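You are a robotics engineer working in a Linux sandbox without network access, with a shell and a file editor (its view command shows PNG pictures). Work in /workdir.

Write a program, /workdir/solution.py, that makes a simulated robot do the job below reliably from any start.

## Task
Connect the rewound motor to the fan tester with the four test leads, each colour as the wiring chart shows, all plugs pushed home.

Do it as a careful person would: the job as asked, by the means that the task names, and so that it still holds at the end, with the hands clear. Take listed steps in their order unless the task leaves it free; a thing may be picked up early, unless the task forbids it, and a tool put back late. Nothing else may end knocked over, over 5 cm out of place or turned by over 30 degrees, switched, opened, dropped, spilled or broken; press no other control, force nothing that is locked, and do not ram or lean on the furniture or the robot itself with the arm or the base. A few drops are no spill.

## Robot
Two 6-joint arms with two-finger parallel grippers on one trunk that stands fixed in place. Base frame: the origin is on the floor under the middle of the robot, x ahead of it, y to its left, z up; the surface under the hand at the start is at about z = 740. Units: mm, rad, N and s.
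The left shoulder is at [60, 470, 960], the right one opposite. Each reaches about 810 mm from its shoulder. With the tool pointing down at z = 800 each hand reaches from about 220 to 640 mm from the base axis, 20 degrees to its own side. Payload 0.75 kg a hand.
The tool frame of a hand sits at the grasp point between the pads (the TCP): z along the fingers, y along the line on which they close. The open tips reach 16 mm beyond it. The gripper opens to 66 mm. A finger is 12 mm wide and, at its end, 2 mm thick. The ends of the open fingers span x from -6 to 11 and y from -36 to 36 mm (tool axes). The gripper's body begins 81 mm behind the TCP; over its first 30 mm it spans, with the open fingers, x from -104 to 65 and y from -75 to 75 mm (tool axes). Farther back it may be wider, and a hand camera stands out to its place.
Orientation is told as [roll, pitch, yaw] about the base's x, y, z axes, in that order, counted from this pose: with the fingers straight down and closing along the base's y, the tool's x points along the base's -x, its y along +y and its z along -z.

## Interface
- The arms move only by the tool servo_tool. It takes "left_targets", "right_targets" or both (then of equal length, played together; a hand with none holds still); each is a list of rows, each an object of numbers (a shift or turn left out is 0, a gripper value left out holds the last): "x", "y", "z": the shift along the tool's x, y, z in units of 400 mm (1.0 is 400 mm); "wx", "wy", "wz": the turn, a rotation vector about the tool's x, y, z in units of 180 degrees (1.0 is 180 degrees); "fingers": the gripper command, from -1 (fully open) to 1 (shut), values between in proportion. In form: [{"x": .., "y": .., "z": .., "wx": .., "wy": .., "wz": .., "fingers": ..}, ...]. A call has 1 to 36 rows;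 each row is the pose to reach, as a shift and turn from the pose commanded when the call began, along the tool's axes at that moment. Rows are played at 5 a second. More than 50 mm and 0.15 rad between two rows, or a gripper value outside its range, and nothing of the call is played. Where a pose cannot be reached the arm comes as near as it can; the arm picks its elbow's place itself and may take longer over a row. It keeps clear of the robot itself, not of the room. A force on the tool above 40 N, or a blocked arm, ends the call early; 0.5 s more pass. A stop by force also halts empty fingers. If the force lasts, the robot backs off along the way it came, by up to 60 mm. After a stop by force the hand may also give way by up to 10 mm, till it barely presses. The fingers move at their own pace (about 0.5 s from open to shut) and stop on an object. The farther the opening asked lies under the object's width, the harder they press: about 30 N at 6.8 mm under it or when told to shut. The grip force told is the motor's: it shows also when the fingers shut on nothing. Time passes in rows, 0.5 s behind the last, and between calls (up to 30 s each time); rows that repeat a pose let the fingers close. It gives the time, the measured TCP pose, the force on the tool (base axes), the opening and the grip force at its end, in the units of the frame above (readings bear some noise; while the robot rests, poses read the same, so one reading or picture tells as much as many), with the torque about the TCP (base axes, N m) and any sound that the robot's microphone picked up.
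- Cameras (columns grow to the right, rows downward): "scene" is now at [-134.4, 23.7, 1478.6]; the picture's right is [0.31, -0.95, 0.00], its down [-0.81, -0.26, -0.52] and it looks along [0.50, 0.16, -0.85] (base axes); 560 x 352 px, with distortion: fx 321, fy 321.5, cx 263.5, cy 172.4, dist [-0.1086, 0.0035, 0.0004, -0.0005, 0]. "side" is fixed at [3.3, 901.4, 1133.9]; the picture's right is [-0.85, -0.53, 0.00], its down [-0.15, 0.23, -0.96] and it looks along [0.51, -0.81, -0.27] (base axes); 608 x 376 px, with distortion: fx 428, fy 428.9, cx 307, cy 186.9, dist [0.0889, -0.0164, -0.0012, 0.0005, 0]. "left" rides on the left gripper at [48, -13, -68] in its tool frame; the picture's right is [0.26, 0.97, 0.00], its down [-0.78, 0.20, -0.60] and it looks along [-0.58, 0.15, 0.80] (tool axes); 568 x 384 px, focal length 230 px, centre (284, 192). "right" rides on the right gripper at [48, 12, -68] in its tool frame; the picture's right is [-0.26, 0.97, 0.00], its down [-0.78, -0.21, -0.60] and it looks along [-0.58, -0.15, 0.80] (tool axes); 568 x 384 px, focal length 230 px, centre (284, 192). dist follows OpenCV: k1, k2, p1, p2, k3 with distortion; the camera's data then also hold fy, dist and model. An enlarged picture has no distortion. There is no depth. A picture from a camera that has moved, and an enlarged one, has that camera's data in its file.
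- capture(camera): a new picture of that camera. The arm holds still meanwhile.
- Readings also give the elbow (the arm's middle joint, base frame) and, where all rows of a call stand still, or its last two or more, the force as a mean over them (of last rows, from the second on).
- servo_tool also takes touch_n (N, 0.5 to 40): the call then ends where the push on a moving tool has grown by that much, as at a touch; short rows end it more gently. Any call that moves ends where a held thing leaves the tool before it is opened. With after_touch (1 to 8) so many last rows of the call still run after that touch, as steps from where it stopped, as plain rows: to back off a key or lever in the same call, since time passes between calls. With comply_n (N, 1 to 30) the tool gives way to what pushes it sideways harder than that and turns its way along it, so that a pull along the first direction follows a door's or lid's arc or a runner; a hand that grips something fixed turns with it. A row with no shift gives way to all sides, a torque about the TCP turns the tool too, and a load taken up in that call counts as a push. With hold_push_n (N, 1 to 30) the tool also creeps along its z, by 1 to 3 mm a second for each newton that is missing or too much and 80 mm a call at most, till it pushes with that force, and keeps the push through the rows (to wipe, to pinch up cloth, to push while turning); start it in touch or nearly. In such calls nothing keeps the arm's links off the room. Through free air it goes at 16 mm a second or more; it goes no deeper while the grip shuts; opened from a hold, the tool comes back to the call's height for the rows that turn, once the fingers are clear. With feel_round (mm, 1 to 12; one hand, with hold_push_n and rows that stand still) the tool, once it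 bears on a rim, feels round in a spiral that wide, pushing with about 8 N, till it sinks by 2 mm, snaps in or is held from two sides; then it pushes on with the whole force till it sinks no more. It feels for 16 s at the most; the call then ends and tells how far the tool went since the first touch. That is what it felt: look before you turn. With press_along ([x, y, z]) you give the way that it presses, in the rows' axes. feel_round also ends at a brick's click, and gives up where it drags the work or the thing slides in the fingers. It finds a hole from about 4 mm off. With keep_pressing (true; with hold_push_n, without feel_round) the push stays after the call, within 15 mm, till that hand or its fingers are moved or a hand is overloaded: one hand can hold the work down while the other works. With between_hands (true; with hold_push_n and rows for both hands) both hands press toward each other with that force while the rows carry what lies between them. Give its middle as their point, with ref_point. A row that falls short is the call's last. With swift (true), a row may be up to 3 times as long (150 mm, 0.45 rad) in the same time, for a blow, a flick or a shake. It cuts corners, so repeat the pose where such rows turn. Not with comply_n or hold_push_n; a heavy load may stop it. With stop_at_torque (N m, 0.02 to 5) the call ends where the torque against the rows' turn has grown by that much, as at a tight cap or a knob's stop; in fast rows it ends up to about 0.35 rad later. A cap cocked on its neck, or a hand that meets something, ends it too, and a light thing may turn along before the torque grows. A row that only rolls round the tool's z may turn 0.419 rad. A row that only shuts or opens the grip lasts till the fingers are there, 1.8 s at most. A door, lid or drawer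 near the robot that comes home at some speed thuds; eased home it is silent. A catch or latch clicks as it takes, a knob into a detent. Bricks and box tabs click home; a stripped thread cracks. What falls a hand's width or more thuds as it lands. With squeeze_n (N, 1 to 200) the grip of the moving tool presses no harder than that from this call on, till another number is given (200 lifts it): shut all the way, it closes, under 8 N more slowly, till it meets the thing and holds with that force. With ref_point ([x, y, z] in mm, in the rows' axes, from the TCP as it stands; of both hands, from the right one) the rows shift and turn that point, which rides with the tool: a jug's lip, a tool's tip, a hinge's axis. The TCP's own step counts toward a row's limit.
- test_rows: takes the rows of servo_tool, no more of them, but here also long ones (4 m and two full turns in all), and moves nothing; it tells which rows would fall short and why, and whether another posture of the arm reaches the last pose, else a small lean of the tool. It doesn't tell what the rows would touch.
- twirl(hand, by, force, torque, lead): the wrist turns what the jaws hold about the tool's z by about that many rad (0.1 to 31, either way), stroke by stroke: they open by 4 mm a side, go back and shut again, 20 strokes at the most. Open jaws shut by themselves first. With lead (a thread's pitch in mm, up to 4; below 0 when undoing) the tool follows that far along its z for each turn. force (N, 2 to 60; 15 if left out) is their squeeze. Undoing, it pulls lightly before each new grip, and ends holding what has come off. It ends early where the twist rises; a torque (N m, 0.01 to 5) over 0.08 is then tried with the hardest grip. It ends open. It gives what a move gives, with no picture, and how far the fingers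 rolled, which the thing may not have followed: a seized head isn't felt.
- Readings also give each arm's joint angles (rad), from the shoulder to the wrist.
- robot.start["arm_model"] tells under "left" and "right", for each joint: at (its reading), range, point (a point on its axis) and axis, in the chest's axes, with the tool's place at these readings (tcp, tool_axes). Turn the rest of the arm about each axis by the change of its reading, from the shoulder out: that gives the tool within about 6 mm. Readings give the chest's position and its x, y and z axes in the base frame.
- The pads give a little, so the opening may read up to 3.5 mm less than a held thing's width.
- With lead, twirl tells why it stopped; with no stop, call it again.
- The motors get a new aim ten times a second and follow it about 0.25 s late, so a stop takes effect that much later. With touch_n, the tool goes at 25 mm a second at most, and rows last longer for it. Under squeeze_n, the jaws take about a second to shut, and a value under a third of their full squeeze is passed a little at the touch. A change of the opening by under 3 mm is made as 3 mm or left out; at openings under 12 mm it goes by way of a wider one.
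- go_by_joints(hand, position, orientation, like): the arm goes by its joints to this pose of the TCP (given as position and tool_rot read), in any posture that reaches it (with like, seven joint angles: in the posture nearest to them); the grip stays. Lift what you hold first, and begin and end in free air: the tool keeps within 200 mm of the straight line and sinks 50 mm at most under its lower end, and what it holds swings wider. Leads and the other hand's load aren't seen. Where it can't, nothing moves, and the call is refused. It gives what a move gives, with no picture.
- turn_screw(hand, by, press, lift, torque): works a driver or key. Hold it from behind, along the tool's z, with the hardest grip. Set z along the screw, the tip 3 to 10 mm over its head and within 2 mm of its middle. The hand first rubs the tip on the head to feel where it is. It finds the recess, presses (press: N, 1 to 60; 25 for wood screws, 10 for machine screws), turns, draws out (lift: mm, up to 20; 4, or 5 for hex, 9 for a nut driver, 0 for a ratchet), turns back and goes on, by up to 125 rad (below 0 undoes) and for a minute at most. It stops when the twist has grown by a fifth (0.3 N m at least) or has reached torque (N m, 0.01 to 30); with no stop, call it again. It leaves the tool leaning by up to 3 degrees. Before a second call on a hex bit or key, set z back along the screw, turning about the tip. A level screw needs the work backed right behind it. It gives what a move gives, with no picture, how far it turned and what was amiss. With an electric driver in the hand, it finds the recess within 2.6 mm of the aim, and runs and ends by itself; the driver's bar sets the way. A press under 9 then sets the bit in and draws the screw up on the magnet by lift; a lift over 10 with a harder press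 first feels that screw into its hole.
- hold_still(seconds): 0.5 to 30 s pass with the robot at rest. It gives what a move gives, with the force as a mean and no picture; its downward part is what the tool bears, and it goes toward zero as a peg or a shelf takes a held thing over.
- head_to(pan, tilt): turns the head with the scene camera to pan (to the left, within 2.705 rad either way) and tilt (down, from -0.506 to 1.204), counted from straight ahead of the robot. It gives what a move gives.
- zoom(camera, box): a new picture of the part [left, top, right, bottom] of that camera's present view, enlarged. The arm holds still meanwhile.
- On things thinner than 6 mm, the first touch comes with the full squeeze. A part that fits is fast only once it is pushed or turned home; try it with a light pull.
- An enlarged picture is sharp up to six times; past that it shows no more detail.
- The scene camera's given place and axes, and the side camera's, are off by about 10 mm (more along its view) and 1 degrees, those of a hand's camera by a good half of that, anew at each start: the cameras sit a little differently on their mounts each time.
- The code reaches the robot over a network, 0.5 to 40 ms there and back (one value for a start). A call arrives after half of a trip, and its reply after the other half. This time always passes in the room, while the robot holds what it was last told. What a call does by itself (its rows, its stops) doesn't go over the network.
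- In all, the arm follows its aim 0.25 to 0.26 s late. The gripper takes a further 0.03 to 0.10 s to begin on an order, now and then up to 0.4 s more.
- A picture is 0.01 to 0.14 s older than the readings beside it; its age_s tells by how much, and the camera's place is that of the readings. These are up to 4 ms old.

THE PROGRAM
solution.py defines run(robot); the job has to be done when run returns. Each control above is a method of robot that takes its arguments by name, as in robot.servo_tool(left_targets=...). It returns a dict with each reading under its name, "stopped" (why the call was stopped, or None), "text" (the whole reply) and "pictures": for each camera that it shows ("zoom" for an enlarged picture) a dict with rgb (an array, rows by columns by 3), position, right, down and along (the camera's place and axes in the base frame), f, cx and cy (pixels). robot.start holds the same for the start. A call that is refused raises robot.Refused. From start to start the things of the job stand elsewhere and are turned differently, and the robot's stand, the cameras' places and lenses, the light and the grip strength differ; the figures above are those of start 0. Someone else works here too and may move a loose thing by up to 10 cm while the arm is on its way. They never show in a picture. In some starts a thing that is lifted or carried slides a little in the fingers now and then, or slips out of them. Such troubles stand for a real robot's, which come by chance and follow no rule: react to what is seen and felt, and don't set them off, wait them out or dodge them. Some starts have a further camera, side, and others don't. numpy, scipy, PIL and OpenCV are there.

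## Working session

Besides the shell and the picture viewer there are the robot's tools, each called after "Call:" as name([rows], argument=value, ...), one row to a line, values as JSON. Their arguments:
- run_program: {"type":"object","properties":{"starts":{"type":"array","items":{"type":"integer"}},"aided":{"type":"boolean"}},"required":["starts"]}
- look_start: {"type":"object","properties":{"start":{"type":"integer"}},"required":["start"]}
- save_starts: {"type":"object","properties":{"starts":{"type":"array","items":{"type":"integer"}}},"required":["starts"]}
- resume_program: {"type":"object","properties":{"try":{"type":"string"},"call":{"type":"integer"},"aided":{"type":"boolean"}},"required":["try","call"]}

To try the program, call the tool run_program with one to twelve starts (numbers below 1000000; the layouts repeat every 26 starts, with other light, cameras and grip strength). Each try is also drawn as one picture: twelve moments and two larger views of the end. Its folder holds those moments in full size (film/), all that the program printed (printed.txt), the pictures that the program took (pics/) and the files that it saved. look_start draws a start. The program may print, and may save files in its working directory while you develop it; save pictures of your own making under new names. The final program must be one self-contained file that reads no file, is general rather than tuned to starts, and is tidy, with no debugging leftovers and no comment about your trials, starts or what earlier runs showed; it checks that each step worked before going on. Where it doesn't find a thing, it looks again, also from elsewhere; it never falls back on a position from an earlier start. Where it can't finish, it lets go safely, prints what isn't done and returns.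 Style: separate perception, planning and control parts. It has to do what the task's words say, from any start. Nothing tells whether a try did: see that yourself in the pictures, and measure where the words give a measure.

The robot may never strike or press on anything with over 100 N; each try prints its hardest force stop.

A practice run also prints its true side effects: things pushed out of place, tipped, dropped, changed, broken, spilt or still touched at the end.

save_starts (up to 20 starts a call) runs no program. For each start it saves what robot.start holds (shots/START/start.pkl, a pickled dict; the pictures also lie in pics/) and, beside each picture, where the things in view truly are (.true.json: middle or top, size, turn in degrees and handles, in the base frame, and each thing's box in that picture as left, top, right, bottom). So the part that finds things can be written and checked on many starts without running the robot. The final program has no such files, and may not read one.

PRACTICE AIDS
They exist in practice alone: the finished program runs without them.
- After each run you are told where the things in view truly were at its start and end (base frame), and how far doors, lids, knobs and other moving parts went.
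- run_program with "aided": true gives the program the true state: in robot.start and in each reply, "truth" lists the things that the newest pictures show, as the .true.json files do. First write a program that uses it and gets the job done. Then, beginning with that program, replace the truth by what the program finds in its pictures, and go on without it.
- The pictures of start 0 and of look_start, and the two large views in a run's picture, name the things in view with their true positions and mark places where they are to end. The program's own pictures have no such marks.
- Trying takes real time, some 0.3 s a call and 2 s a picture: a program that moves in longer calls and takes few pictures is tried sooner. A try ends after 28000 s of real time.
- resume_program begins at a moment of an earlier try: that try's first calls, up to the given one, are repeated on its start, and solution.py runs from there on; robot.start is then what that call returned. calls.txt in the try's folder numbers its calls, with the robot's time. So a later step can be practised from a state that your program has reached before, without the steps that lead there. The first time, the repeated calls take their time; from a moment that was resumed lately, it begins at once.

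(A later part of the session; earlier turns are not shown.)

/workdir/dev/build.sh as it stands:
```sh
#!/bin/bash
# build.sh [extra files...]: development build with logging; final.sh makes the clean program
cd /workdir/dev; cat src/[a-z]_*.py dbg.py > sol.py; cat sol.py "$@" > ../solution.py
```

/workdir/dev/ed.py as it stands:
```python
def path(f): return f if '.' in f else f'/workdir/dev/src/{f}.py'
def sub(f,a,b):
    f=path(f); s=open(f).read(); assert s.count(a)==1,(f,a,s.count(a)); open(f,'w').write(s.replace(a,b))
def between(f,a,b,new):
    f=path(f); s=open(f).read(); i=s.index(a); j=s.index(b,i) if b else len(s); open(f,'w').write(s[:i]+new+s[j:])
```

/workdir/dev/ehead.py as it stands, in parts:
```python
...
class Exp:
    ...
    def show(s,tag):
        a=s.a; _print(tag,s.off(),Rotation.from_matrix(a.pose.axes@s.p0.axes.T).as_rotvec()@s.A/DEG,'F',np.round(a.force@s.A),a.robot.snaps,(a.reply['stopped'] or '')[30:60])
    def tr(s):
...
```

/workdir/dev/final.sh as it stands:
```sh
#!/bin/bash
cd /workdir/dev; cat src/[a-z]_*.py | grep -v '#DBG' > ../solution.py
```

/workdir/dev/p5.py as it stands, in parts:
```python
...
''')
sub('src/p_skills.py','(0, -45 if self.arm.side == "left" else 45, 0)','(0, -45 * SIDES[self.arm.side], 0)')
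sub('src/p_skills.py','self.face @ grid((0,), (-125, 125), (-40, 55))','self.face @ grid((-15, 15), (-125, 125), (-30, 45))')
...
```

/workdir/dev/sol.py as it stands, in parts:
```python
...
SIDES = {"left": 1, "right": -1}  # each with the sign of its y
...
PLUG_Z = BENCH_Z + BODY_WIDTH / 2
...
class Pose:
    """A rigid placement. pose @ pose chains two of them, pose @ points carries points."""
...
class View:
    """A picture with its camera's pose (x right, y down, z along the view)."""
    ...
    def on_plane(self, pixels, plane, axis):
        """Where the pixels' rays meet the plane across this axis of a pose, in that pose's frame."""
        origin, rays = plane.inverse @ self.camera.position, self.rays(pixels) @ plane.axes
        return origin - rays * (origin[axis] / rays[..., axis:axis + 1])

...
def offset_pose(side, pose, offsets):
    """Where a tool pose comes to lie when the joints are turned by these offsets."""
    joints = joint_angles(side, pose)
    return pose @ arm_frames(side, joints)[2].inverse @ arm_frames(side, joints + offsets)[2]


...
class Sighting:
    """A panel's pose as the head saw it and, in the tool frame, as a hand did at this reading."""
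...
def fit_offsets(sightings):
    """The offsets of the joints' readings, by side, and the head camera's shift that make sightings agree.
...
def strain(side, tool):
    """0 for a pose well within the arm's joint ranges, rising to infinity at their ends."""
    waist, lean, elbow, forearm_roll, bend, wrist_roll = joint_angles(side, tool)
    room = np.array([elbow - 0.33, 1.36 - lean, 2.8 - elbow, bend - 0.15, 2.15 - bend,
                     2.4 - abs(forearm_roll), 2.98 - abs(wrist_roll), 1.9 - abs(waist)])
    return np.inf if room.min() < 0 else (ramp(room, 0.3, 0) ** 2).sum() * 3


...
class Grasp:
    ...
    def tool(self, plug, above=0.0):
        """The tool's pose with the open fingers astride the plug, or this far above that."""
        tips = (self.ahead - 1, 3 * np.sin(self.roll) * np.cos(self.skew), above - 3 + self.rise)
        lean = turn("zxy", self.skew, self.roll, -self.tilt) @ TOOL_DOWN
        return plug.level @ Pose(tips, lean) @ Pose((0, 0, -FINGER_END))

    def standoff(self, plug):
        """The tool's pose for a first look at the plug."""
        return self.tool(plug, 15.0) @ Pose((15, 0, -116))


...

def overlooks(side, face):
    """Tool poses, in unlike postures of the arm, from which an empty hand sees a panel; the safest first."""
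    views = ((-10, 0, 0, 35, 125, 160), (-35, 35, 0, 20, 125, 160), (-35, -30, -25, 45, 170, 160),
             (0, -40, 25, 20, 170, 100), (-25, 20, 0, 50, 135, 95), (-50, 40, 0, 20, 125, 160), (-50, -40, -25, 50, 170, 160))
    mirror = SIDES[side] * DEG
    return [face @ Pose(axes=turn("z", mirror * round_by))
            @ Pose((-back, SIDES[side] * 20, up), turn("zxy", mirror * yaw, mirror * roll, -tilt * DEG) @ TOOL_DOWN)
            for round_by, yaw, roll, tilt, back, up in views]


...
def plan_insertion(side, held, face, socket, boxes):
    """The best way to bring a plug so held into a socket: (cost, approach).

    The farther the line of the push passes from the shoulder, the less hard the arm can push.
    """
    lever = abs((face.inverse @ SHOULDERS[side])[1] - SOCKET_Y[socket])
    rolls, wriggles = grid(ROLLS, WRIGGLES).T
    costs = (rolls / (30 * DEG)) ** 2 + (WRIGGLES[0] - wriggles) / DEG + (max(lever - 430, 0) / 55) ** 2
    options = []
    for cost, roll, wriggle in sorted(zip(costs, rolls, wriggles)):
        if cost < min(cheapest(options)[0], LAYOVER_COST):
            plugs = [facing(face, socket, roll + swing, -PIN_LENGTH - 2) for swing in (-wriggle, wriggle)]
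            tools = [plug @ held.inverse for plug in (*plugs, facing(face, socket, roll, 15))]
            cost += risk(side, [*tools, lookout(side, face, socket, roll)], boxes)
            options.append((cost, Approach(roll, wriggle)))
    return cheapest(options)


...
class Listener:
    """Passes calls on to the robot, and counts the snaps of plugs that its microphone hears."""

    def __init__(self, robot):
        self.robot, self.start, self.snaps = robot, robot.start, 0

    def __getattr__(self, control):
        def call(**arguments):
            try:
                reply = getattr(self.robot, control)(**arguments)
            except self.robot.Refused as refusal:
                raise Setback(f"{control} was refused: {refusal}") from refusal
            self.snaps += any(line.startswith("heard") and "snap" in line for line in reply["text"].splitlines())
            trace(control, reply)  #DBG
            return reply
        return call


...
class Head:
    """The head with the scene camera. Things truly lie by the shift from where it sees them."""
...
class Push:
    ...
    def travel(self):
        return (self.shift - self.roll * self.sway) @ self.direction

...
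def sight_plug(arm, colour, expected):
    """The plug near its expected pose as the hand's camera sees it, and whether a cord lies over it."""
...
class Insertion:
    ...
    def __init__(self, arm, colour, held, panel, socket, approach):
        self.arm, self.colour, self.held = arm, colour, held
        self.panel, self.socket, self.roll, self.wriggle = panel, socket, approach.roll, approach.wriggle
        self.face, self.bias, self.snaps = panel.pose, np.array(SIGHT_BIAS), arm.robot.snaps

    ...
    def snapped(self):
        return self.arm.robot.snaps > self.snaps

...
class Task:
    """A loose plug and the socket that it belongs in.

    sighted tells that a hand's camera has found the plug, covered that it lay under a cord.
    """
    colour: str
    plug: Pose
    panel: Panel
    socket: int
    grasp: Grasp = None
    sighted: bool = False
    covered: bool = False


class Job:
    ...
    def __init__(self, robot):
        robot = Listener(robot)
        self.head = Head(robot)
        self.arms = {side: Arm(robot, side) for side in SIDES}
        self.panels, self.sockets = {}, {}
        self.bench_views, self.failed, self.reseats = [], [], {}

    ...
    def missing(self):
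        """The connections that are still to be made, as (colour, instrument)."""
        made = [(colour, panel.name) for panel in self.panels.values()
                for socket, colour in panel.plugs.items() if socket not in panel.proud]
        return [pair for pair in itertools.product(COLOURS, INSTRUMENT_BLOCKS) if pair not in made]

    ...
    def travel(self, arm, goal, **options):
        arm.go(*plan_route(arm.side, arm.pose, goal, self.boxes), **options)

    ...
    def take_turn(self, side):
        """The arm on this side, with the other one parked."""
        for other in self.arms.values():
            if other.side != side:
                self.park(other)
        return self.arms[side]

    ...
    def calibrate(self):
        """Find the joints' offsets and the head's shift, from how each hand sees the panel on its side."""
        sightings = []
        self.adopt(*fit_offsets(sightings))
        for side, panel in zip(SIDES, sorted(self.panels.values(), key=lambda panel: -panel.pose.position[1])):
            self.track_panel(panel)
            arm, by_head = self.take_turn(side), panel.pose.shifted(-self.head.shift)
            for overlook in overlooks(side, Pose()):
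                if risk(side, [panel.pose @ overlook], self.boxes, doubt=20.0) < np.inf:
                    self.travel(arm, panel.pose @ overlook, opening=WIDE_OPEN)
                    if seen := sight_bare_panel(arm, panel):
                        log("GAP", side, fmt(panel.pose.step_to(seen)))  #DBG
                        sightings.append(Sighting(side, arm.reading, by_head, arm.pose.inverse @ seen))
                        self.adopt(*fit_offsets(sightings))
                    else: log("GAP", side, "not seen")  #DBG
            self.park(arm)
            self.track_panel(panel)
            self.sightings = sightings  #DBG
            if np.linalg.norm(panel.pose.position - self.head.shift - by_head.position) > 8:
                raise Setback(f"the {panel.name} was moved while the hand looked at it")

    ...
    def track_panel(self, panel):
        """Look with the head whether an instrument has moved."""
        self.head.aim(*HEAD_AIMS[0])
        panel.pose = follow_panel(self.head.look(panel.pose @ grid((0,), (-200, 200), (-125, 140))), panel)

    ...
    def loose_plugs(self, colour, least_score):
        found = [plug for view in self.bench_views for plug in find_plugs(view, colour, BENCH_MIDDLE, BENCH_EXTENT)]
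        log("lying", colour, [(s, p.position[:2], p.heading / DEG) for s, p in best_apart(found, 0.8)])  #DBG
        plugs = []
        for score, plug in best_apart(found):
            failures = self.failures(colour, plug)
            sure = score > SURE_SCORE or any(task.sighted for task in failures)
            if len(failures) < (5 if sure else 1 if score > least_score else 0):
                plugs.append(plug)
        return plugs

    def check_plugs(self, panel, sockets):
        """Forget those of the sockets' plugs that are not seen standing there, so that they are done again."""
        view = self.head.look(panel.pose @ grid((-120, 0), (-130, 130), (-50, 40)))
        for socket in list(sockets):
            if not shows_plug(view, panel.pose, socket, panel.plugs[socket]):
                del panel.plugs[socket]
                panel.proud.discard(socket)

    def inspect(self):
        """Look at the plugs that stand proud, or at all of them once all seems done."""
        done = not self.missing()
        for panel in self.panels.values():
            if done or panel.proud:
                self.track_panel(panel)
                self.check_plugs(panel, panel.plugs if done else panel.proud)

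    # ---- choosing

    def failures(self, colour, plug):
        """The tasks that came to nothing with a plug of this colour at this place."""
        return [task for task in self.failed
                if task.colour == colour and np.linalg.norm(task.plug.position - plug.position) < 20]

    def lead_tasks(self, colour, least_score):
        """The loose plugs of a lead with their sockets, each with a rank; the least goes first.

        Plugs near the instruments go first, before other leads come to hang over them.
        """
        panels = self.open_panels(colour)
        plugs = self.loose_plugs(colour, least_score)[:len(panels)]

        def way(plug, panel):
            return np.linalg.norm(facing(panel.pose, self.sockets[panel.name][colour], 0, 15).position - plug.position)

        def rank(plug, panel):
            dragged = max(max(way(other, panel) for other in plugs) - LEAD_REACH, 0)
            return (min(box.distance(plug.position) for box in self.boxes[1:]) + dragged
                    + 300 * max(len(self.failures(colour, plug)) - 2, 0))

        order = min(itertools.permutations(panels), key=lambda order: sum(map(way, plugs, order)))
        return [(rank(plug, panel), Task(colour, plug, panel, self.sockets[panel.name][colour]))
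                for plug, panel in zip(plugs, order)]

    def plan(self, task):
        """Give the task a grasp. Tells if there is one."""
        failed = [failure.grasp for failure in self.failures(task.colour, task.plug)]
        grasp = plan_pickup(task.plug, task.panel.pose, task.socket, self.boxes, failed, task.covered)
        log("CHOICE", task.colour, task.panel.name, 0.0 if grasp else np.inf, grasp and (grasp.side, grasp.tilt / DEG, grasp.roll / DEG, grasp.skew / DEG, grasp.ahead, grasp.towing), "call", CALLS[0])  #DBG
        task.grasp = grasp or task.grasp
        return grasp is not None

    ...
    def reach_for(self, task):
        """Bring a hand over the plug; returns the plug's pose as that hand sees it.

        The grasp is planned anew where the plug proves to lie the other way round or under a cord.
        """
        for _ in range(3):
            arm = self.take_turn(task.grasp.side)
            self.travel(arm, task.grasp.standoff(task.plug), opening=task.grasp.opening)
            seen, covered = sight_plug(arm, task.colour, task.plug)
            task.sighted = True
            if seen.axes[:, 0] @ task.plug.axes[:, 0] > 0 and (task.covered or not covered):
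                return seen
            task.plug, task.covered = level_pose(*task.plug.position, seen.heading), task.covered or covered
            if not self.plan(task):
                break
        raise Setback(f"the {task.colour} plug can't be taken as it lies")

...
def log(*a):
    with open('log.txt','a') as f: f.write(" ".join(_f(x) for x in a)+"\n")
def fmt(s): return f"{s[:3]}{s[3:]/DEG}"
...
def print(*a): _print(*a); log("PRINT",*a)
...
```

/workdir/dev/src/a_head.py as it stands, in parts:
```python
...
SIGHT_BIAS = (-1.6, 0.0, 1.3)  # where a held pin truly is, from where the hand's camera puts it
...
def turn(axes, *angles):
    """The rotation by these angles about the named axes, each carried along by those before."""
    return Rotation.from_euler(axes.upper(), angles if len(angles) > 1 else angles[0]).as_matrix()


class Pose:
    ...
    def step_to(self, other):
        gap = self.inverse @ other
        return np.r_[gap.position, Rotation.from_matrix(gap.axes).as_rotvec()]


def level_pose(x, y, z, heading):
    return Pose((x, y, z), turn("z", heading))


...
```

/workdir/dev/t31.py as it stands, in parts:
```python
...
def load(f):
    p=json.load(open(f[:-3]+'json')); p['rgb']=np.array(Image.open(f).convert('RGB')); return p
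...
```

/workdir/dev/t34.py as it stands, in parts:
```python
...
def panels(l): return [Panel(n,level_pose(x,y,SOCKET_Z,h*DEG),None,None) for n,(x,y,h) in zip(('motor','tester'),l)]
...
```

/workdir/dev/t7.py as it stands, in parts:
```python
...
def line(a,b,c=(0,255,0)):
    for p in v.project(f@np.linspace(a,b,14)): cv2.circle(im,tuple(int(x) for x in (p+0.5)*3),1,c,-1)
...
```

```bash
cd /workdir/dev; for s in 3 4 16; do grep -E "GAP|adopt" ../runs/055_start$s/log.txt; done; cat > t36.py <<'EOF'
from sol import *
import sol,pickle,sys
sol.log=lambda *a:None
def ev(st,pick):
    S=pickle.load(open(f'/workdir/runs/055_start{st}/sight.pkl','rb')); D=pickle.load(open(f'cal{st}.pkl','rb'))
    ss=[Sighting(a,Pose(*b),Pose(*c),Pose(*d)) for a,b,c,d in S['s']]
    use=[s for side in SIDES for k,s in enumerate([s for s in ss if s.side==side]) if k in pick]
    off,shift=fit_offsets(use); out=[]
    head=[Pose(*p).position-S['shift']+shift for c in S['plugs'].values() for p in c]
    for side in SIDES:
        e=[];h=[]
        for k,px,c,_ in D['obs']:
            v=D['views'][k]
            if v['side']!=side: continue
            view=View(dict(v['pic'],rgb=np.zeros((2,2,3))),offset_pose(side,Pose(*v['reading']),off[side])@Pose(*v['mount']))
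            p=view.on_plane(px,Pose((0,0,PLUG_Z)),2)+(0,0,PLUG_Z); e.append(np.linalg.norm(p-c)); h.append(min(np.linalg.norm(p-q) for q in head))
        e=np.array(e);h=np.array(h); ok=e<35
        out.append(f"{side[0]} true {np.median(e[ok]):.1f}/{np.percentile(e[ok],90):.1f} head {np.median(h[ok]):.1f}/{np.percentile(h[ok],90):.1f}")
    return ' '.join(out)
for pick in ([0],[0,1],[0,1,2],[0,1,2,3],[0,1,2,4],[0,1,2,3,4],range(7)):
    print(list(pick))
    for st in (3,4,16): print('   ',st,ev(st,pick))
EOF
python3 t36.py
```

```text
adopt [0. 0. 0. 0. 0. 0.] [0. 0. 0. 0. 0. 0.] [0. 0. 0.]
GAP left [-9.9 -8.3 -3.3][-4.5  3.4  2.7]
adopt [-0.3  0.6  0.4  5.4  0.9  0.5] [0. 0. 0. 0. 0. 0.] [4.2 4.6 0. ]
GAP left [ 3.5  4.9 -0.6][ 0.1 -0.4  0.6]
adopt [-0.7  0.2  0.4  4.3  1.8  0.9] [0. 0. 0. 0. 0. 0.] [-1.6  5.2  0. ]
GAP left [-0.4 -0.5  1.6][-0.5  0.6  1.1]
adopt [-0.8  0.3  0.3  4.5  1.7  0.9] [0. 0. 0. 0. 0. 0.] [-1.6  4.1  0. ]
GAP left [-1.2 -3.6 -1.5][-0.2  1.5 -0.1]
adopt [-0.9 -0.   0.7  4.4  1.8  0.7] [0. 0. 0. 0. 0. 0.] [-3.6  4.3  0. ]
GAP left [-2.2  2.8 -0.6][0.2 1.2 0.3]
adopt [-1.   0.4  0.1  4.5  2.   0.5] [0. 0. 0. 0. 0. 0.] [-2.6  2.9  0. ]
GAP left [ 0.9  0.8 -0.2][-0.2  0.5  0.5]
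adopt [-1.   0.3  0.2  4.5  2.   0.5] [0. 0. 0. 0. 0. 0.] [-2.8  3.4  0. ]
GAP left [-2.1 -1.9  1.1][-0.7  1.1  0.8]
adopt [-1.   0.5 -0.   4.5  1.9  0.5] [0. 0. 0. 0. 0. 0.] [-2.   2.4  0. ]
GAP right [17.4 -0.3 13.4][-1.9 -2.8  2.6]
adopt [-0.9  0.5 -0.1  4.5  2.   0.5] [-0.2 -0.   0.   4.2  0.2  0.5] [-1.4  2.8  0. ]
GAP right [ 0.7 -0.2 -1.2][-0.3  0.8  0.5]
adopt [-0.9  0.5 -0.1  4.5  2.   0.5] [-0.4 -0.1  0.   4.5  0.2  0.3] [-1.4  2.7  0. ]
GAP right [-3.9  6.6  1.5][0.3 1.3 1.2]
adopt [-0.7  0.6 -0.1  4.5  2.   0.5] [-0.6 -0.2  0.3  4.4 -0.6 -0.2] [0.2 4.2 0. ]
GAP right [-0.7  2.7 -0.4][0.3 1.2 1.3]
adopt [-0.9  0.6 -0.1  4.5  2.   0.5] [-0.6 -0.4  0.6  4.5 -0.5 -0.1] [-0.8  3.2  0. ]
GAP right [ 0.7 -1.2  0.8][0.2 1.5 0.7]
adopt [-0.8  0.6 -0.1  4.5  2.   0.5] [-0.6 -0.3  0.5  4.5 -0.5 -0.2] [-0.5  3.5  0. ]
GAP right [ 1.7 -0.3 -1.5][-0.   0.6  1. ]
adopt [-0.9  0.6 -0.1  4.5  2.   0.5] [-0.6 -0.5  0.7  4.5 -0.6 -0.2] [-0.9  2.9  0. ]
GAP right [-1.   1.7  0.9][-0.1  0.5  0.7]
adopt [-0.8  0.6 -0.1  4.5  2.   0.5] [-0.6 -0.2  0.4  4.5 -0.6 -0.3] [-0.  4.  0.]
adopt [0. 0. 0. 0. 0. 0.] [0. 0. 0. 0. 0. 0.] [0. 0. 0.]
GAP left [ 23.6 -24.2  17.6][ 3.8 -3.4 -7.7]
adopt [ 1.8  0.   0.3 -7.   1.  -1. ] [0. 0. 0. 0. 0. 0.] [12.1 -7.1  0. ]
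GAP left [ 2.5  1.  -0.2][ 0.3  0.9 -1. ]
adopt [ 1.8 -0.2  0.2 -7.4  1.4 -0.8] [0. 0. 0. 0. 0. 0.] [11.  -6.8  0. ]
GAP left [2.5 1.5 2.2][ 0.3  1.1 -0. ]
adopt [ 1.3 -0.   0.  -7.3  1.7 -1.4] [0. 0. 0. 0. 0. 0.] [ 9.9 -8.7  0. ]
GAP left [-2.1 -2.  -1.8][-0.5  2.5 -1.2]
adopt [ 1.4 -0.2  0.2 -7.2  1.8 -1.4] [0. 0. 0. 0. 0. 0.] [ 9.1 -7.5  0. ]
GAP left [-1.2  1.6 -0.3][-0.1  2.4 -0.6]
adopt [ 1.4  0.1 -0.1 -7.2  2.  -1.5] [0. 0. 0. 0. 0. 0.] [10.  -7.8  0. ]
GAP left [ 2.1 -0.9 -0.2][ 0.4  1.1 -0.6]
adopt [ 1.4  0.1 -0.1 -7.2  2.  -1.5] [0. 0. 0. 0. 0. 0.] [10.2 -7.9  0. ]
GAP left [-0.3 -2.6  1.1][ 0.2  1.6 -0.7]
adopt [ 1.4  0.3 -0.5 -7.2  2.  -1.5] [0. 0. 0. 0. 0. 0.] [11.5 -8.8  0. ]
GAP right [-3.3  6.3 -4.7][ 3.4  3.  -2.7]
adopt [ 1.6  0.4 -0.5 -7.2  2.  -1.5] [ 1.3  0.2  0.6 -3.9  0.7 -1. ] [12.5 -7.6  0. ]
GAP right [ 1.8 -2.1 -1.9][-0.1 -0.4 -0.8]
adopt [ 1.4  0.4 -0.5 -7.2  2.  -1.5] [ 1.1 -0.   0.5 -3.2  1.  -1.6] [11.4 -9.1  0. ]
GAP right [-3.3  3.   0.9][ 0.8  0.9 -1. ]
adopt [ 1.6  0.4 -0.5 -7.2  2.  -1.5] [ 1.1  0.2  0.4 -3.5  0.6 -2. ] [12.6 -7.3  0. ]
GAP right [-0.4  4.4 -0.8][0.2 0.8 0.2]
adopt [ 1.6  0.4 -0.5 -7.2  2.  -1.5] [ 1.   0.2  0.3 -3.4  0.8 -1.8] [12.6 -7.2  0. ]
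GAP right [-0.8 -1.4  0.6][-0.2  0.4 -0.2]
adopt [ 1.6  0.4 -0.5 -7.2  2.  -1.5] [ 1.   0.3  0.2 -3.4  0.8 -1.7] [12.5 -7.2  0. ]
GAP right [ 1.  -0.5 -1.3][ 0.2 -0.1 -0.6]
adopt [ 1.5  0.4 -0.5 -7.2  2.  -1.5] [ 1.   0.1  0.4 -3.4  0.8 -1.7] [12.2 -7.8  0. ]
GAP right [-3.7  2.2  0.6][ 0.7  0.8 -1. ]
adopt [ 1.7  0.4 -0.5 -7.2  2.  -1.5] [ 1.   0.4  0.  -3.5  0.7 -1.8] [13.  -6.4  0. ]
adopt [0. 0. 0. 0. 0. 0.] [0. 0. 0. 0. 0. 0.] [0. 0. 0.]
GAP left [-2.1 -5.2  4.5][ 0.6 -0.6 -1.1]
adopt [ 0.3  0.2  0.1 -1.1  0.  -0.1] [0. 0. 0. 0. 0. 0.] [-4.6 -3.2  0. ]
GAP left [-0.   0.5 -0.7][0.2 0.3 0. ]
adopt [ 0.3  0.1  0.1 -1.4  0.1  0. ] [0. 0. 0. 0. 0. 0.] [-5.2 -3.5  0. ]
GAP left [-0.1 -2.6  3.1][-0.8  0.8  0.2]
adopt [ 0.4  0.1  0.3 -1.1 -0.3  0. ] [0. 0. 0. 0. 0. 0.] [-4.5 -3.5  0. ]
GAP left [-2.  -2.6 -1.6][-0.2  0.9 -0.6]
adopt [ 0.4 -0.   0.4 -1.1 -0.2 -0.2] [0. 0. 0. 0. 0. 0.] [-5.9 -3.2  0. ]
GAP left [-2.6  1.6 -0.5][ 0.1  0.7 -0.2]
adopt [ 0.3  0.3 -0.  -1.   0.  -0.3] [0. 0. 0. 0. 0. 0.] [-4.9 -4.1  0. ]
GAP left [ 1.3 -0.2 -0.6][-0.1  0.3  0. ]
adopt [ 0.3  0.3 -0.  -1.   0.1 -0.3] [0. 0. 0. 0. 0. 0.] [-4.7 -3.9  0. ]
GAP left [-2.4 -2.2  0.5][-0.6  1.2  0. ]
adopt [ 0.3  0.4 -0.1 -1.  -0.  -0.2] [0. 0. 0. 0. 0. 0.] [-4.4 -4.4  0. ]
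GAP right [-15.6  14.9  -1.6][ 3.9  2.6 -0.1]
adopt [ 0.1  0.4 -0.1 -1.  -0.  -0.3] [ 0.   0.5  0.3 -4.1  1.4 -0.2] [-5.1 -6.3  0. ]
GAP right [ 3.  -2.3  0.1][ 0.5 -0.7  0.2]
adopt [-0.1  0.4 -0.1 -1.  -0.  -0.3] [ 0.2  0.4  0.1 -3.8  2.3 -0.2] [-6.8 -8.4  0. ]
GAP right [ 3.1 -4.3  1.9][ 0.3 -0.5 -1.4]
adopt [-0.2  0.4 -0.1 -1.  -0.  -0.3] [ 0.5  0.6 -0.1 -4.   2.7  0.3] [-7.5 -8.7  0. ]
GAP right [-1.7  3.4 -0.1][0.1 0.6 0.1]
adopt [-0.3  0.3 -0.  -1.  -0.  -0.3] [ 0.5  0.3  0.2 -3.8  2.8  0.5] [-8.5 -9.7  0. ]
GAP right [-2.8 -1.7  0.5][-0.2  0.4 -0.5]
adopt [-0.3  0.3 -0.  -1.  -0.  -0.3] [ 0.5  0.4  0.  -3.8  2.9  0.7] [-8.6 -9.6  0. ]
GAP right [-0.2 -1.7 -1.3][-0.   0.1 -0.8]
adopt [-0.4  0.3 -0.  -1.  -0.  -0.3] [ 0.5  0.2  0.3 -3.7  2.8  0.7] [ -9.1 -10.3   0. ]
GAP right [-3.5  1.6  0.9][ 0.6  0.8 -1.2]
adopt [-0.2  0.3 -0.  -1.  -0.  -0.3] [ 0.5  0.5 -0.1 -3.9  2.8  0.7] [-8.1 -8.9  0. ]
[0]
    3 l true 8.7/13.8 head 7.0/12.6 r true 9.1/13.1 head 5.9/10.9
    4 l true 6.3/9.7 head 10.7/16.9 r true 5.4/8.7 head 12.9/17.2
    16 l true 5.1/11.5 head 4.7/11.8 r true 4.9/8.4 head 4.7/6.9
[0, 1]
    3 l true 6.8/12.5 head 5.2/13.9 r true 11.4/18.7 head 4.2/9.1
    4 l true 10.7/20.5 head 13.4/21.2 r true 5.2/9.9 head 10.5/15.6
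    16 l true 6.8/17.6 head 4.8/15.2 r true 5.1/9.2 head 5.6/7.0
[0, 1, 2]
    3 l true 7.0/12.7 head 5.4/13.6 r true 10.9/15.2 head 3.6/6.6
    4 l true 10.3/18.8 head 11.8/21.1 r true 3.7/7.2 head 9.5/13.7
    16 l true 6.7/12.8 head 6.0/11.8 r true 4.6/9.9 head 5.4/7.3
[0, 1, 2, 3]
    3 l true 8.8/14.5 head 6.0/13.0 r true 10.1/15.7 head 4.6/8.0
    4 l true 8.8/18.4 head 12.2/22.5 r true 4.2/8.2 head 8.5/13.4
    16 l true 6.1/14.1 head 6.6/13.2 r true 7.4/12.1 head 5.4/8.1
[0, 1, 2, 4]
    3 l true 5.8/12.5 head 4.4/12.3 r true 9.8/14.4 head 3.7/6.4
    4 l true 10.5/20.1 head 12.5/22.2 r true 3.8/7.1 head 9.3/14.0
    16 l true 7.8/15.1 head 6.9/12.2 r true 6.6/10.8 head 6.2/8.0
[0, 1, 2, 3, 4]
    3 l true 7.1/13.9 head 4.9/12.7 r true 9.5/14.7 head 4.4/7.3
    4 l true 9.1/18.3 head 12.8/22.4 r true 3.5/7.4 head 8.2/13.3
    16 l true 6.9/15.3 head 7.5/12.8 r true 7.1/11.5 head 5.6/8.0
[0, 1, 2, 3, 4, 5, 6]
    3 l true 6.7/13.2 head 4.6/12.4 r true 9.9/14.5 head 4.0/6.9
    4 l true 8.5/17.7 head 12.6/21.7 r true 2.7/6.6 head 7.5/12.9
    16 l true 7.1/13.9 head 6.6/12.3 r true 5.8/10.2 head 5.4/7.5
```

```bash
cd /workdir/dev; python3 - <<'EOF'
from ed import *
between('i_plan','    views = ((-10, 0, 0, 35','    mirror = SIDES','''    views = ((-10, 0, 0, 35, 125, 160), (-35, 35, 0, 20, 125, 160),
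             (-35, -30, -25, 45, 170, 160), (-25, 20, 0, 50, 135, 95))
''')
sub('i_plan','''def overlooks(side, face):
    """Tool poses, in unlike postures of the arm, from which an empty hand sees a panel; the safest first."""''','''def overlooks(side):
    """Tool poses, in a panel's frame, from which an empty hand sees it in unlike postures; the safest first."""''')
sub('i_plan','return [face @ Pose(axes=turn("z", mirror * round_by))','return [Pose(axes=turn("z", mirror * round_by))')
sub('i_plan','(max(lever - 430, 0) / 55) ** 2','(max(lever - 450, 0) / 65) ** 2')
sub('t_job','overlooks(side, Pose())','overlooks(side)')
sub('t_job','''            self.sightings = sightings  #DBG
''','')
# sounds
sub('m_arm','''    """Passes calls on to the robot, and counts the snaps of plugs that its microphone hears."""''','''    """Passes calls on to the robot, and counts how often a plug is heard to snap home or to pop out."""''')
sub('m_arm','self.robot, self.start, self.snaps = robot, robot.start, 0','self.robot, self.start, self.heard = robot, robot.start, {"snap": 0, "pop": 0}')
sub('m_arm','''            self.snaps += any(line.startswith("heard") and "snap" in line for line in reply["text"].splitlines())
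''','''            for line, sound in itertools.product(reply["text"].splitlines(), self.heard):
                self.heard[sound] += line.startswith("heard") and sound in line
''')
sub('p_skills','np.array(SIGHT_BIAS), arm.robot.snaps','np.array(SIGHT_BIAS), arm.robot.heard["snap"]')
sub('p_skills','self.arm.robot.snaps > self.snaps','self.arm.robot.heard["snap"] > self.snaps')
sub('t_job','''        robot = Listener(robot)
        self.head = Head(robot)
''','''        robot = Listener(robot)
        self.heard, self.head = robot.heard, Head(robot)
''')
between('t_job','    def inspect(self):','    # ---- choosing','''    def inspect(self):
        """Look at the plugs that stand proud; at all of them once all seems done or one was heard to pop."""
        thorough = self.heard["pop"] or not self.missing()
        for panel in self.panels.values():
            if thorough or panel.proud:
                self.track_panel(panel)
                self.check_plugs(panel, panel.plugs if thorough else panel.proud)
        self.heard["pop"] = 0

''')
# replanning on sight
sub('t_job','''    sighted tells that a hand's camera has found the plug, covered that it lay under a cord.
    """
    colour: str
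    plug: Pose
''','''    place is where the search found the plug. sighted tells that a hand's camera has found it
    too, covered that it lay under a cord.
    """
    colour: str
    place: np.ndarray
    plug: Pose
''')
sub('t_job','''    def failures(self, colour, plug):
        """The tasks that came to nothing with a plug of this colour at this place."""
        return [task for task in self.failed
                if task.colour == colour and np.linalg.norm(task.plug.position - plug.position) < 20]
''','''    def failures(self, colour, place):
        """The tasks that came to nothing with a plug of this colour at this place."""
        return [task for task in self.failed if task.colour == colour and np.linalg.norm(task.place - place) < 20]
''')
sub('t_job','failures = self.failures(colour, plug)','failures = self.failures(colour, plug.position)')
sub('t_job','len(self.failures(colour, plug)) - 2','len(self.failures(colour, plug.position)) - 2')
sub('t_job','Task(colour, plug, panel,','Task(colour, plug.position, plug, panel,')
sub('t_job','self.failures(task.colour, task.plug)]','self.failures(task.colour, task.place)]')
between('t_job','        The grasp is planned anew where','            if not self.plan(task):','''        The grasp is planned anew where the plug proves to lie elsewhere, out of the grasp's reach,
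        the other way round or under a cord.
        """
        for _ in range(4):
            arm = self.take_turn(task.grasp.side)
            self.travel(arm, task.grasp.standoff(task.plug), opening=task.grasp.opening)
            seen, covered = sight_plug(arm, task.colour, task.plug)
            task.sighted, gap = True, task.plug.step_to(seen.level)
            log("SEEN", fmt(gap), strain(arm.side, task.grasp.tool(seen)))  #DBG
            elsewhere = np.linalg.norm(gap[:2]) > 35 or strain(arm.side, task.grasp.tool(seen)) == np.inf
            if not elsewhere and abs(gap[5]) < np.pi / 2 and (task.covered or not covered):
                return seen
            task.plug = level_pose(*(seen if elsewhere else task.plug).position[:2], PLUG_Z, seen.heading)
            task.covered |= covered
''')
EOF
sed -i 's/a.robot.snaps/a.robot.heard["snap"]/' ehead.py; ./build.sh
```

```text
(no output)
```

Call:
run_program(starts=[3,4,7,13,19,9])

```text
start 3: the program ran to its end; ended at 1205 s after 823 calls; force stops 0; side effects: none; picture: runs/056_start3/film.png
truly, at the start (base frame, mm): yellow test lead middle [371.0, 111.0, 743.0]; yellow test plug middle [388.0, 383.0, 746.0], turned -9.0 degrees; yellow test plug middle [345.0, -158.0, 746.0], turned -178.0 degrees; black test lead middle [468.0, 157.0, 743.0]; black test plug middle [428.0, 415.0, 746.0], turned 126.0 degrees; black test plug middle [509.0, -99.0, 746.0], turned -35.0 degrees; red test lead middle [382.0, 8.0, 743.0]; red test plug middle [356.0, 277.0, 746.0], turned -100.0 degrees; red test plug middle [415.0, -260.0, 746.0], turned -32.0 degrees; blue test lead middle [476.0, 91.0, 743.0]; blue test plug middle [503.0, 350.0, 746.0], turned -77.0 degrees; blue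 test plug middle [456.0, -167.0, 746.0], turned -121.0 degrees; rewound motor middle [596.0, 171.0, 805.0], turned -83.0 degrees; fan tester middle [624.0, -74.0, 815.0], turned -98.0 degrees
truly, at the end (base frame, mm): yellow test lead middle [413.0, 55.0, 767.0]; yellow test plug middle [515.0, 95.0, 788.0], turned 96.0 degrees; yellow test plug middle [543.0, -87.0, 788.0], turned -98.0 degrees; black test lead middle [413.0, 117.0, 759.0]; black test plug middle [505.0, 187.0, 788.0], turned -83.0 degrees; black test plug middle [554.0, 4.0, 788.0], turned -102.0 degrees; red test lead middle [412.0, 48.0, 757.0]; red test plug middle [501.0, 233.0, 788.0], turned -81.0 degrees; red test plug middle [537.0, -133.0, 788.0], turned -99.0 degrees; blue test lead middle [427.0, 28.0, 760.0]; blue test plug middle [511.0, 141.0, 788.0], turned -83.0 degrees; blue test plug middle [549.0, -42.0, 788.0], turned -98.0 degrees; knurled thumb screw middle [342.0, -572.0, 757.0], turned -90.0 degrees; knurled thumb screw middle [388.0, -572.0, 757.0], turned -90.0 degrees; cabin fan rotor middle [387.0, -424.0, 754.0], turned -50.0 degrees; cabin fan rear guard middle [570.0, -510.0, 762.0], turned -78.0 degrees
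Setback: the black plug does not sit well in the fingers.
Setback: another lead came along with the black plug.
Setback: the yellow plug's pin did not find its hole.
Setback: the yellow plug's pin did not find its hole.
All eight plugs are home, as the wiring chart shows.

start 4: the program ran to its end; ended at 940 s after 610 calls; force stops 0; side effects: none; picture: runs/056_start4/film.png
truly, at the start (base frame, mm): yellow test lead middle [338.0, 212.0, 743.0]; yellow test plug middle [373.0, 481.0, 746.0], turned -33.0 degrees; yellow test plug middle [304.0, -58.0, 746.0], turned -40.0 degrees; black test lead middle [390.0, 100.0, 743.0]; black test plug middle [389.0, 360.0, 746.0], turned -96.0 degrees; black test plug middle [393.0, -160.0, 746.0], turned -27.0 degrees; red test lead middle [416.0, 162.0, 743.0]; red test plug middle [408.0, 435.0, 746.0], turned -119.0 degrees; red test plug middle [426.0, -109.0, 746.0], turned -22.0 degrees; blue test lead middle [504.0, 85.0, 743.0]; blue test plug middle [455.0, 341.0, 746.0], turned -140.0 degrees; blue test plug middle [555.0, -169.0, 746.0], turned -7.0 degrees; cabin fan rotor middle [387.0, -324.0, 754.0], turned -50.0 degrees; fan tester middle [621.0, 28.0, 815.0], turned -98.0 degrees
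truly, at the end (base frame, mm): yellow test lead middle [395.0, 113.0, 759.0]; yellow test plug middle [521.0, 190.0, 788.0], turned -83.0 degrees; yellow test plug middle [540.0, 16.0, 788.0], turned 83.0 degrees; black test lead middle [428.0, 143.0, 764.0]; black test plug middle [512.0, 282.0, 788.0], turned -81.0 degrees; black test plug middle [553.0, 107.0, 788.0], turned 84.0 degrees; red test lead middle [465.0, 135.0, 772.0]; red test plug middle [508.0, 327.0, 788.0], turned -81.0 degrees; red test plug middle [532.0, -29.0, 788.0], turned -99.0 degrees; blue test lead middle [411.0, 129.0, 763.0]; blue test plug middle [517.0, 236.0, 788.0], turned -82.0 degrees; blue test plug middle [545.0, 62.0, 788.0], turned 80.0 degrees; knurled thumb screw middle [342.0, -472.0, 757.0], turned -90.0 degrees; knurled thumb screw middle [388.0, -472.0, 757.0], turned -90.0 degrees; cabin fan rotor middle [387.0, -324.0, 754.0], turned -50.0 degrees; cabin fan rear guard middle [570.0, -410.0, 762.0], turned -78.0 degrees
Setback: the fingers did not get astride the blue plug.
All eight plugs are home, as the wiring chart shows.

start 7: the program ran to its end; ended at 916 s after 598 calls; force stops 1, the hardest at 40 N; side effects: none; picture: runs/056_start7/film.png
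truly, at the start (base frame, mm): yellow test lead middle [254.0, 100.0, 743.0]; yellow test plug middle [294.0, 369.0, 746.0], turned -25.0 degrees; yellow test plug middle [208.0, -168.0, 746.0], turned 62.0 degrees; black test lead middle [261.0, 24.0, 743.0]; black test plug middle [226.0, 281.0, 746.0], turned -81.0 degrees; black test plug middle [289.0, -231.0, 746.0], turned -11.0 degrees; red test lead middle [341.0, 87.0, 744.0]; red test plug middle [377.0, 350.0, 746.0], turned -87.0 degrees; red test plug middle [352.0, -133.0, 749.0], turned -26.0 degrees; blue test lead middle [341.0, -48.0, 743.0]; blue test plug middle [349.0, 210.0, 746.0], turned 161.0 degrees; blue test plug middle [320.0, -303.0, 746.0], turned -11.0 degrees; rewound motor middle [507.0, 118.0, 805.0], turned -90.0 degrees; fan tester middle [503.0, -128.0, 815.0], turned -103.0 degrees; wiring chart middle [713.0, 5.0, 928.0], turned -93.0 degrees; cabin fan rotor middle [287.0, -474.0, 754.0], turned -50.0 degrees
truly, at the end (base frame, mm): yellow test lead middle [289.0, -9.0, 760.0]; yellow test plug middle [420.0, 48.0, 788.0], turned -88.0 degrees; yellow test plug middle [421.0, -137.0, 788.0], turned 76.0 degrees; black test lead middle [299.0, 53.0, 761.0]; black test plug middle [419.0, 140.0, 788.0], turned -88.0 degrees; black test plug middle [439.0, -47.0, 788.0], turned -102.0 degrees; red test lead middle [310.0, 9.0, 760.0]; red test plug middle [419.0, 186.0, 788.0], turned -86.0 degrees; red test plug middle [411.0, -182.0, 788.0], turned 80.0 degrees; blue test lead middle [309.0, -22.0, 759.0]; blue test plug middle [419.0, 94.0, 788.0], turned -88.0 degrees; blue test plug middle [430.0, -92.0, 788.0], turned 80.0 degrees; knurled thumb screw middle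 [288.0, -622.0, 757.0], turned -90.0 degrees; knurled thumb screw middle [242.0, -622.0, 757.0], turned -90.0 degrees; cabin fan rotor middle [287.0, -474.0, 754.0], turned -50.0 degrees; cabin fan rear guard middle [470.0, -560.0, 762.0], turned -78.0 degrees
Setback: the fingers did not close on the yellow plug alone.
All eight plugs are home, as the wiring chart shows.

start 13: the program ran to its end; ended at 862 s after 566 calls; force stops 0; side effects: none; picture: runs/056_start13/film.png
truly, at the start (base frame, mm): yellow test lead middle [346.0, 61.0, 743.0]; yellow test plug middle [338.0, 332.0, 746.0], turned -24.0 degrees; yellow test plug middle [354.0, -211.0, 746.0], turned -31.0 degrees; black test lead middle [415.0, 13.0, 743.0]; black test plug middle [391.0, 268.0, 746.0], turned -51.0 degrees; black test plug middle [405.0, -239.0, 746.0], turned 48.0 degrees; red test lead middle [420.0, 101.0, 743.0]; red test plug middle [440.0, 371.0, 746.0], turned -106.0 degrees; red test plug middle [416.0, -165.0, 751.0], turned 146.0 degrees; blue test lead middle [495.0, 84.0, 743.0]; blue test plug middle [525.0, 343.0, 746.0], turned -158.0 degrees; blue test plug middle [469.0, -174.0, 746.0], turned -24.0 degrees; fan tester middle [586.0, -82.0, 815.0], turned -96.0 degrees; rewound motor middle [608.0, 168.0, 805.0], turned -93.0 degrees
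truly, at the end (base frame, mm): yellow test lead middle [380.0, 31.0, 760.0]; yellow test plug middle [519.0, 104.0, 788.0], turned -92.0 degrees; yellow test plug middle [505.0, -97.0, 788.0], turned -98.0 degrees; black test lead middle [407.0, 84.0, 759.0]; black test plug middle [523.0, 196.0, 788.0], turned -92.0 degrees; black test plug middle [514.0, -6.0, 788.0], turned -97.0 degrees; red test lead middle [411.0, 60.0, 758.0]; red test plug middle [526.0, 242.0, 788.0], turned -90.0 degrees; red test plug middle [500.0, -143.0, 788.0], turned -98.0 degrees; blue test lead middle [390.0, 64.0, 759.0]; blue test plug middle [521.0, 150.0, 788.0], turned -90.0 degrees; blue test plug middle [510.0, -52.0, 788.0], turned -93.0 degrees; knurled thumb screw middle [342.0, -572.0, 757.0], turned -90.0 degrees; knurled thumb screw middle [388.0, -572.0, 757.0], turned -90.0 degrees; cabin fan rotor middle [387.0, -424.0, 754.0], turned -50.0 degrees; cabin fan rear guard middle [570.0, -510.0, 762.0], turned -78.0 degrees
All eight plugs are home, as the wiring chart shows.

start 19: the program ran to its end; ended at 849 s after 574 calls; force stops 0; side effects: none; picture: runs/056_start19/film.png
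truly, at the start (base frame, mm): yellow test lead middle [357.0, 241.0, 743.0]; yellow test plug middle [389.0, 510.0, 746.0], turned -34.0 degrees; yellow test plug middle [319.0, -26.0, 746.0], turned -26.0 degrees; black test lead middle [362.0, 97.0, 743.0]; black test plug middle [386.0, 355.0, 746.0], turned -86.0 degrees; black test plug middle [349.0, -161.0, 746.0], turned -6.0 degrees; red test lead middle [417.0, 203.0, 743.0]; red test plug middle [429.0, 476.0, 746.0], turned -123.0 degrees; red test plug middle [408.0, -67.0, 746.0], turned -26.0 degrees; blue test lead middle [462.0, 105.0, 743.0]; blue test plug middle [467.0, 365.0, 746.0], turned -152.0 degrees; blue test plug middle [461.0, -155.0, 746.0], turned -18.0 degrees; rewound motor middle [618.0, 272.0, 805.0], turned -74.0 degrees; fan tester middle [622.0, 26.0, 815.0], turned -84.0 degrees; cabin fan rotor middle [387.0, -324.0, 754.0], turned -50.0 degrees
truly, at the end (base frame, mm): yellow test lead middle [427.0, 120.0, 760.0]; yellow test plug middle [553.0, 182.0, 788.0], turned -74.0 degrees; yellow test plug middle [546.0, -5.0, 788.0], turned 96.0 degrees; black test lead middle [448.0, 108.0, 762.0]; black test plug middle [528.0, 270.0, 788.0], turned -72.0 degrees; black test plug middle [537.0, 86.0, 788.0], turned 97.0 degrees; red test lead middle [431.0, 117.0, 757.0]; red test plug middle [515.0, 315.0, 788.0], turned -71.0 degrees; red test plug middle [551.0, -51.0, 788.0], turned -85.0 degrees; blue test lead middle [476.0, 74.0, 760.0]; blue test plug middle [540.0, 226.0, 788.0], turned -73.0 degrees; blue test plug middle [541.0, 41.0, 788.0], turned 96.0 degrees; knurled thumb screw middle [342.0, -472.0, 757.0], turned -90.0 degrees; knurled thumb screw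 middle [388.0, -472.0, 757.0], turned -90.0 degrees; cabin fan rotor middle [387.0, -324.0, 754.0], turned -50.0 degrees; cabin fan rear guard middle [570.0, -410.0, 762.0], turned -78.0 degrees
All eight plugs are home, as the wiring chart shows.

start 9: the program ran to its end; ended at 897 s after 599 calls; force stops 0; side effects: none; picture: runs/056_start9/film.png
truly, at the start (base frame, mm): yellow test lead middle [223.0, 33.0, 743.0]; yellow test plug middle [212.0, 304.0, 746.0], turned -23.0 degrees; yellow test plug middle [233.0, -239.0, 746.0], turned -30.0 degrees; black test lead middle [307.0, -45.0, 744.0]; black test plug middle [296.0, 210.0, 746.0], turned -101.0 degrees; black test plug middle [300.0, -297.0, 746.0], turned -35.0 degrees; red test lead middle [292.0, 16.0, 743.0]; red test plug middle [313.0, 285.0, 746.0], turned -110.0 degrees; red test plug middle [269.0, -248.0, 746.0], turned -71.0 degrees; blue test lead middle [419.0, -77.0, 743.0]; blue test plug middle [366.0, 178.0, 746.0], turned -139.0 degrees; blue test plug middle [476.0, -330.0, 746.0], turned -5.0 degrees; rewound motor middle [527.0, 141.0, 805.0], turned -89.0 degrees; fan tester middle [528.0, -116.0, 815.0], turned -92.0 degrees
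truly, at the end (base frame, mm): yellow test lead middle [309.0, -26.0, 760.0]; yellow test plug middle [442.0, 71.0, 788.0], turned -91.0 degrees; yellow test plug middle [448.0, -136.0, 788.0], turned -93.0 degrees; black test lead middle [318.0, 65.0, 760.0]; black test plug middle [440.0, 163.0, 788.0], turned -87.0 degrees; black test plug middle [452.0, -44.0, 788.0], turned 91.0 degrees; red test lead middle [343.0, 13.0, 758.0]; red test plug middle [440.0, 209.0, 788.0], turned -86.0 degrees; red test plug middle [448.0, -182.0, 788.0], turned -94.0 degrees; blue test lead middle [343.0, -10.0, 758.0]; blue test plug middle [441.0, 117.0, 788.0], turned -88.0 degrees; blue test plug middle [451.0, -90.0, 788.0], turned -93.0 degrees; knurled thumb screw middle [288.0, -622.0, 757.0], turned -90.0 degrees; cabin fan rotor middle [287.0, -474.0, 754.0], turned -50.0 degrees; knurled thumb screw middle [242.0, -622.0, 757.0], turned -90.0 degrees; cabin fan rear guard middle [470.0, -560.0, 762.0], turned -78.0 degrees
Setback: the fingers did not close on the blue plug alone.
All eight plugs are home, as the wiring chart shows.
```

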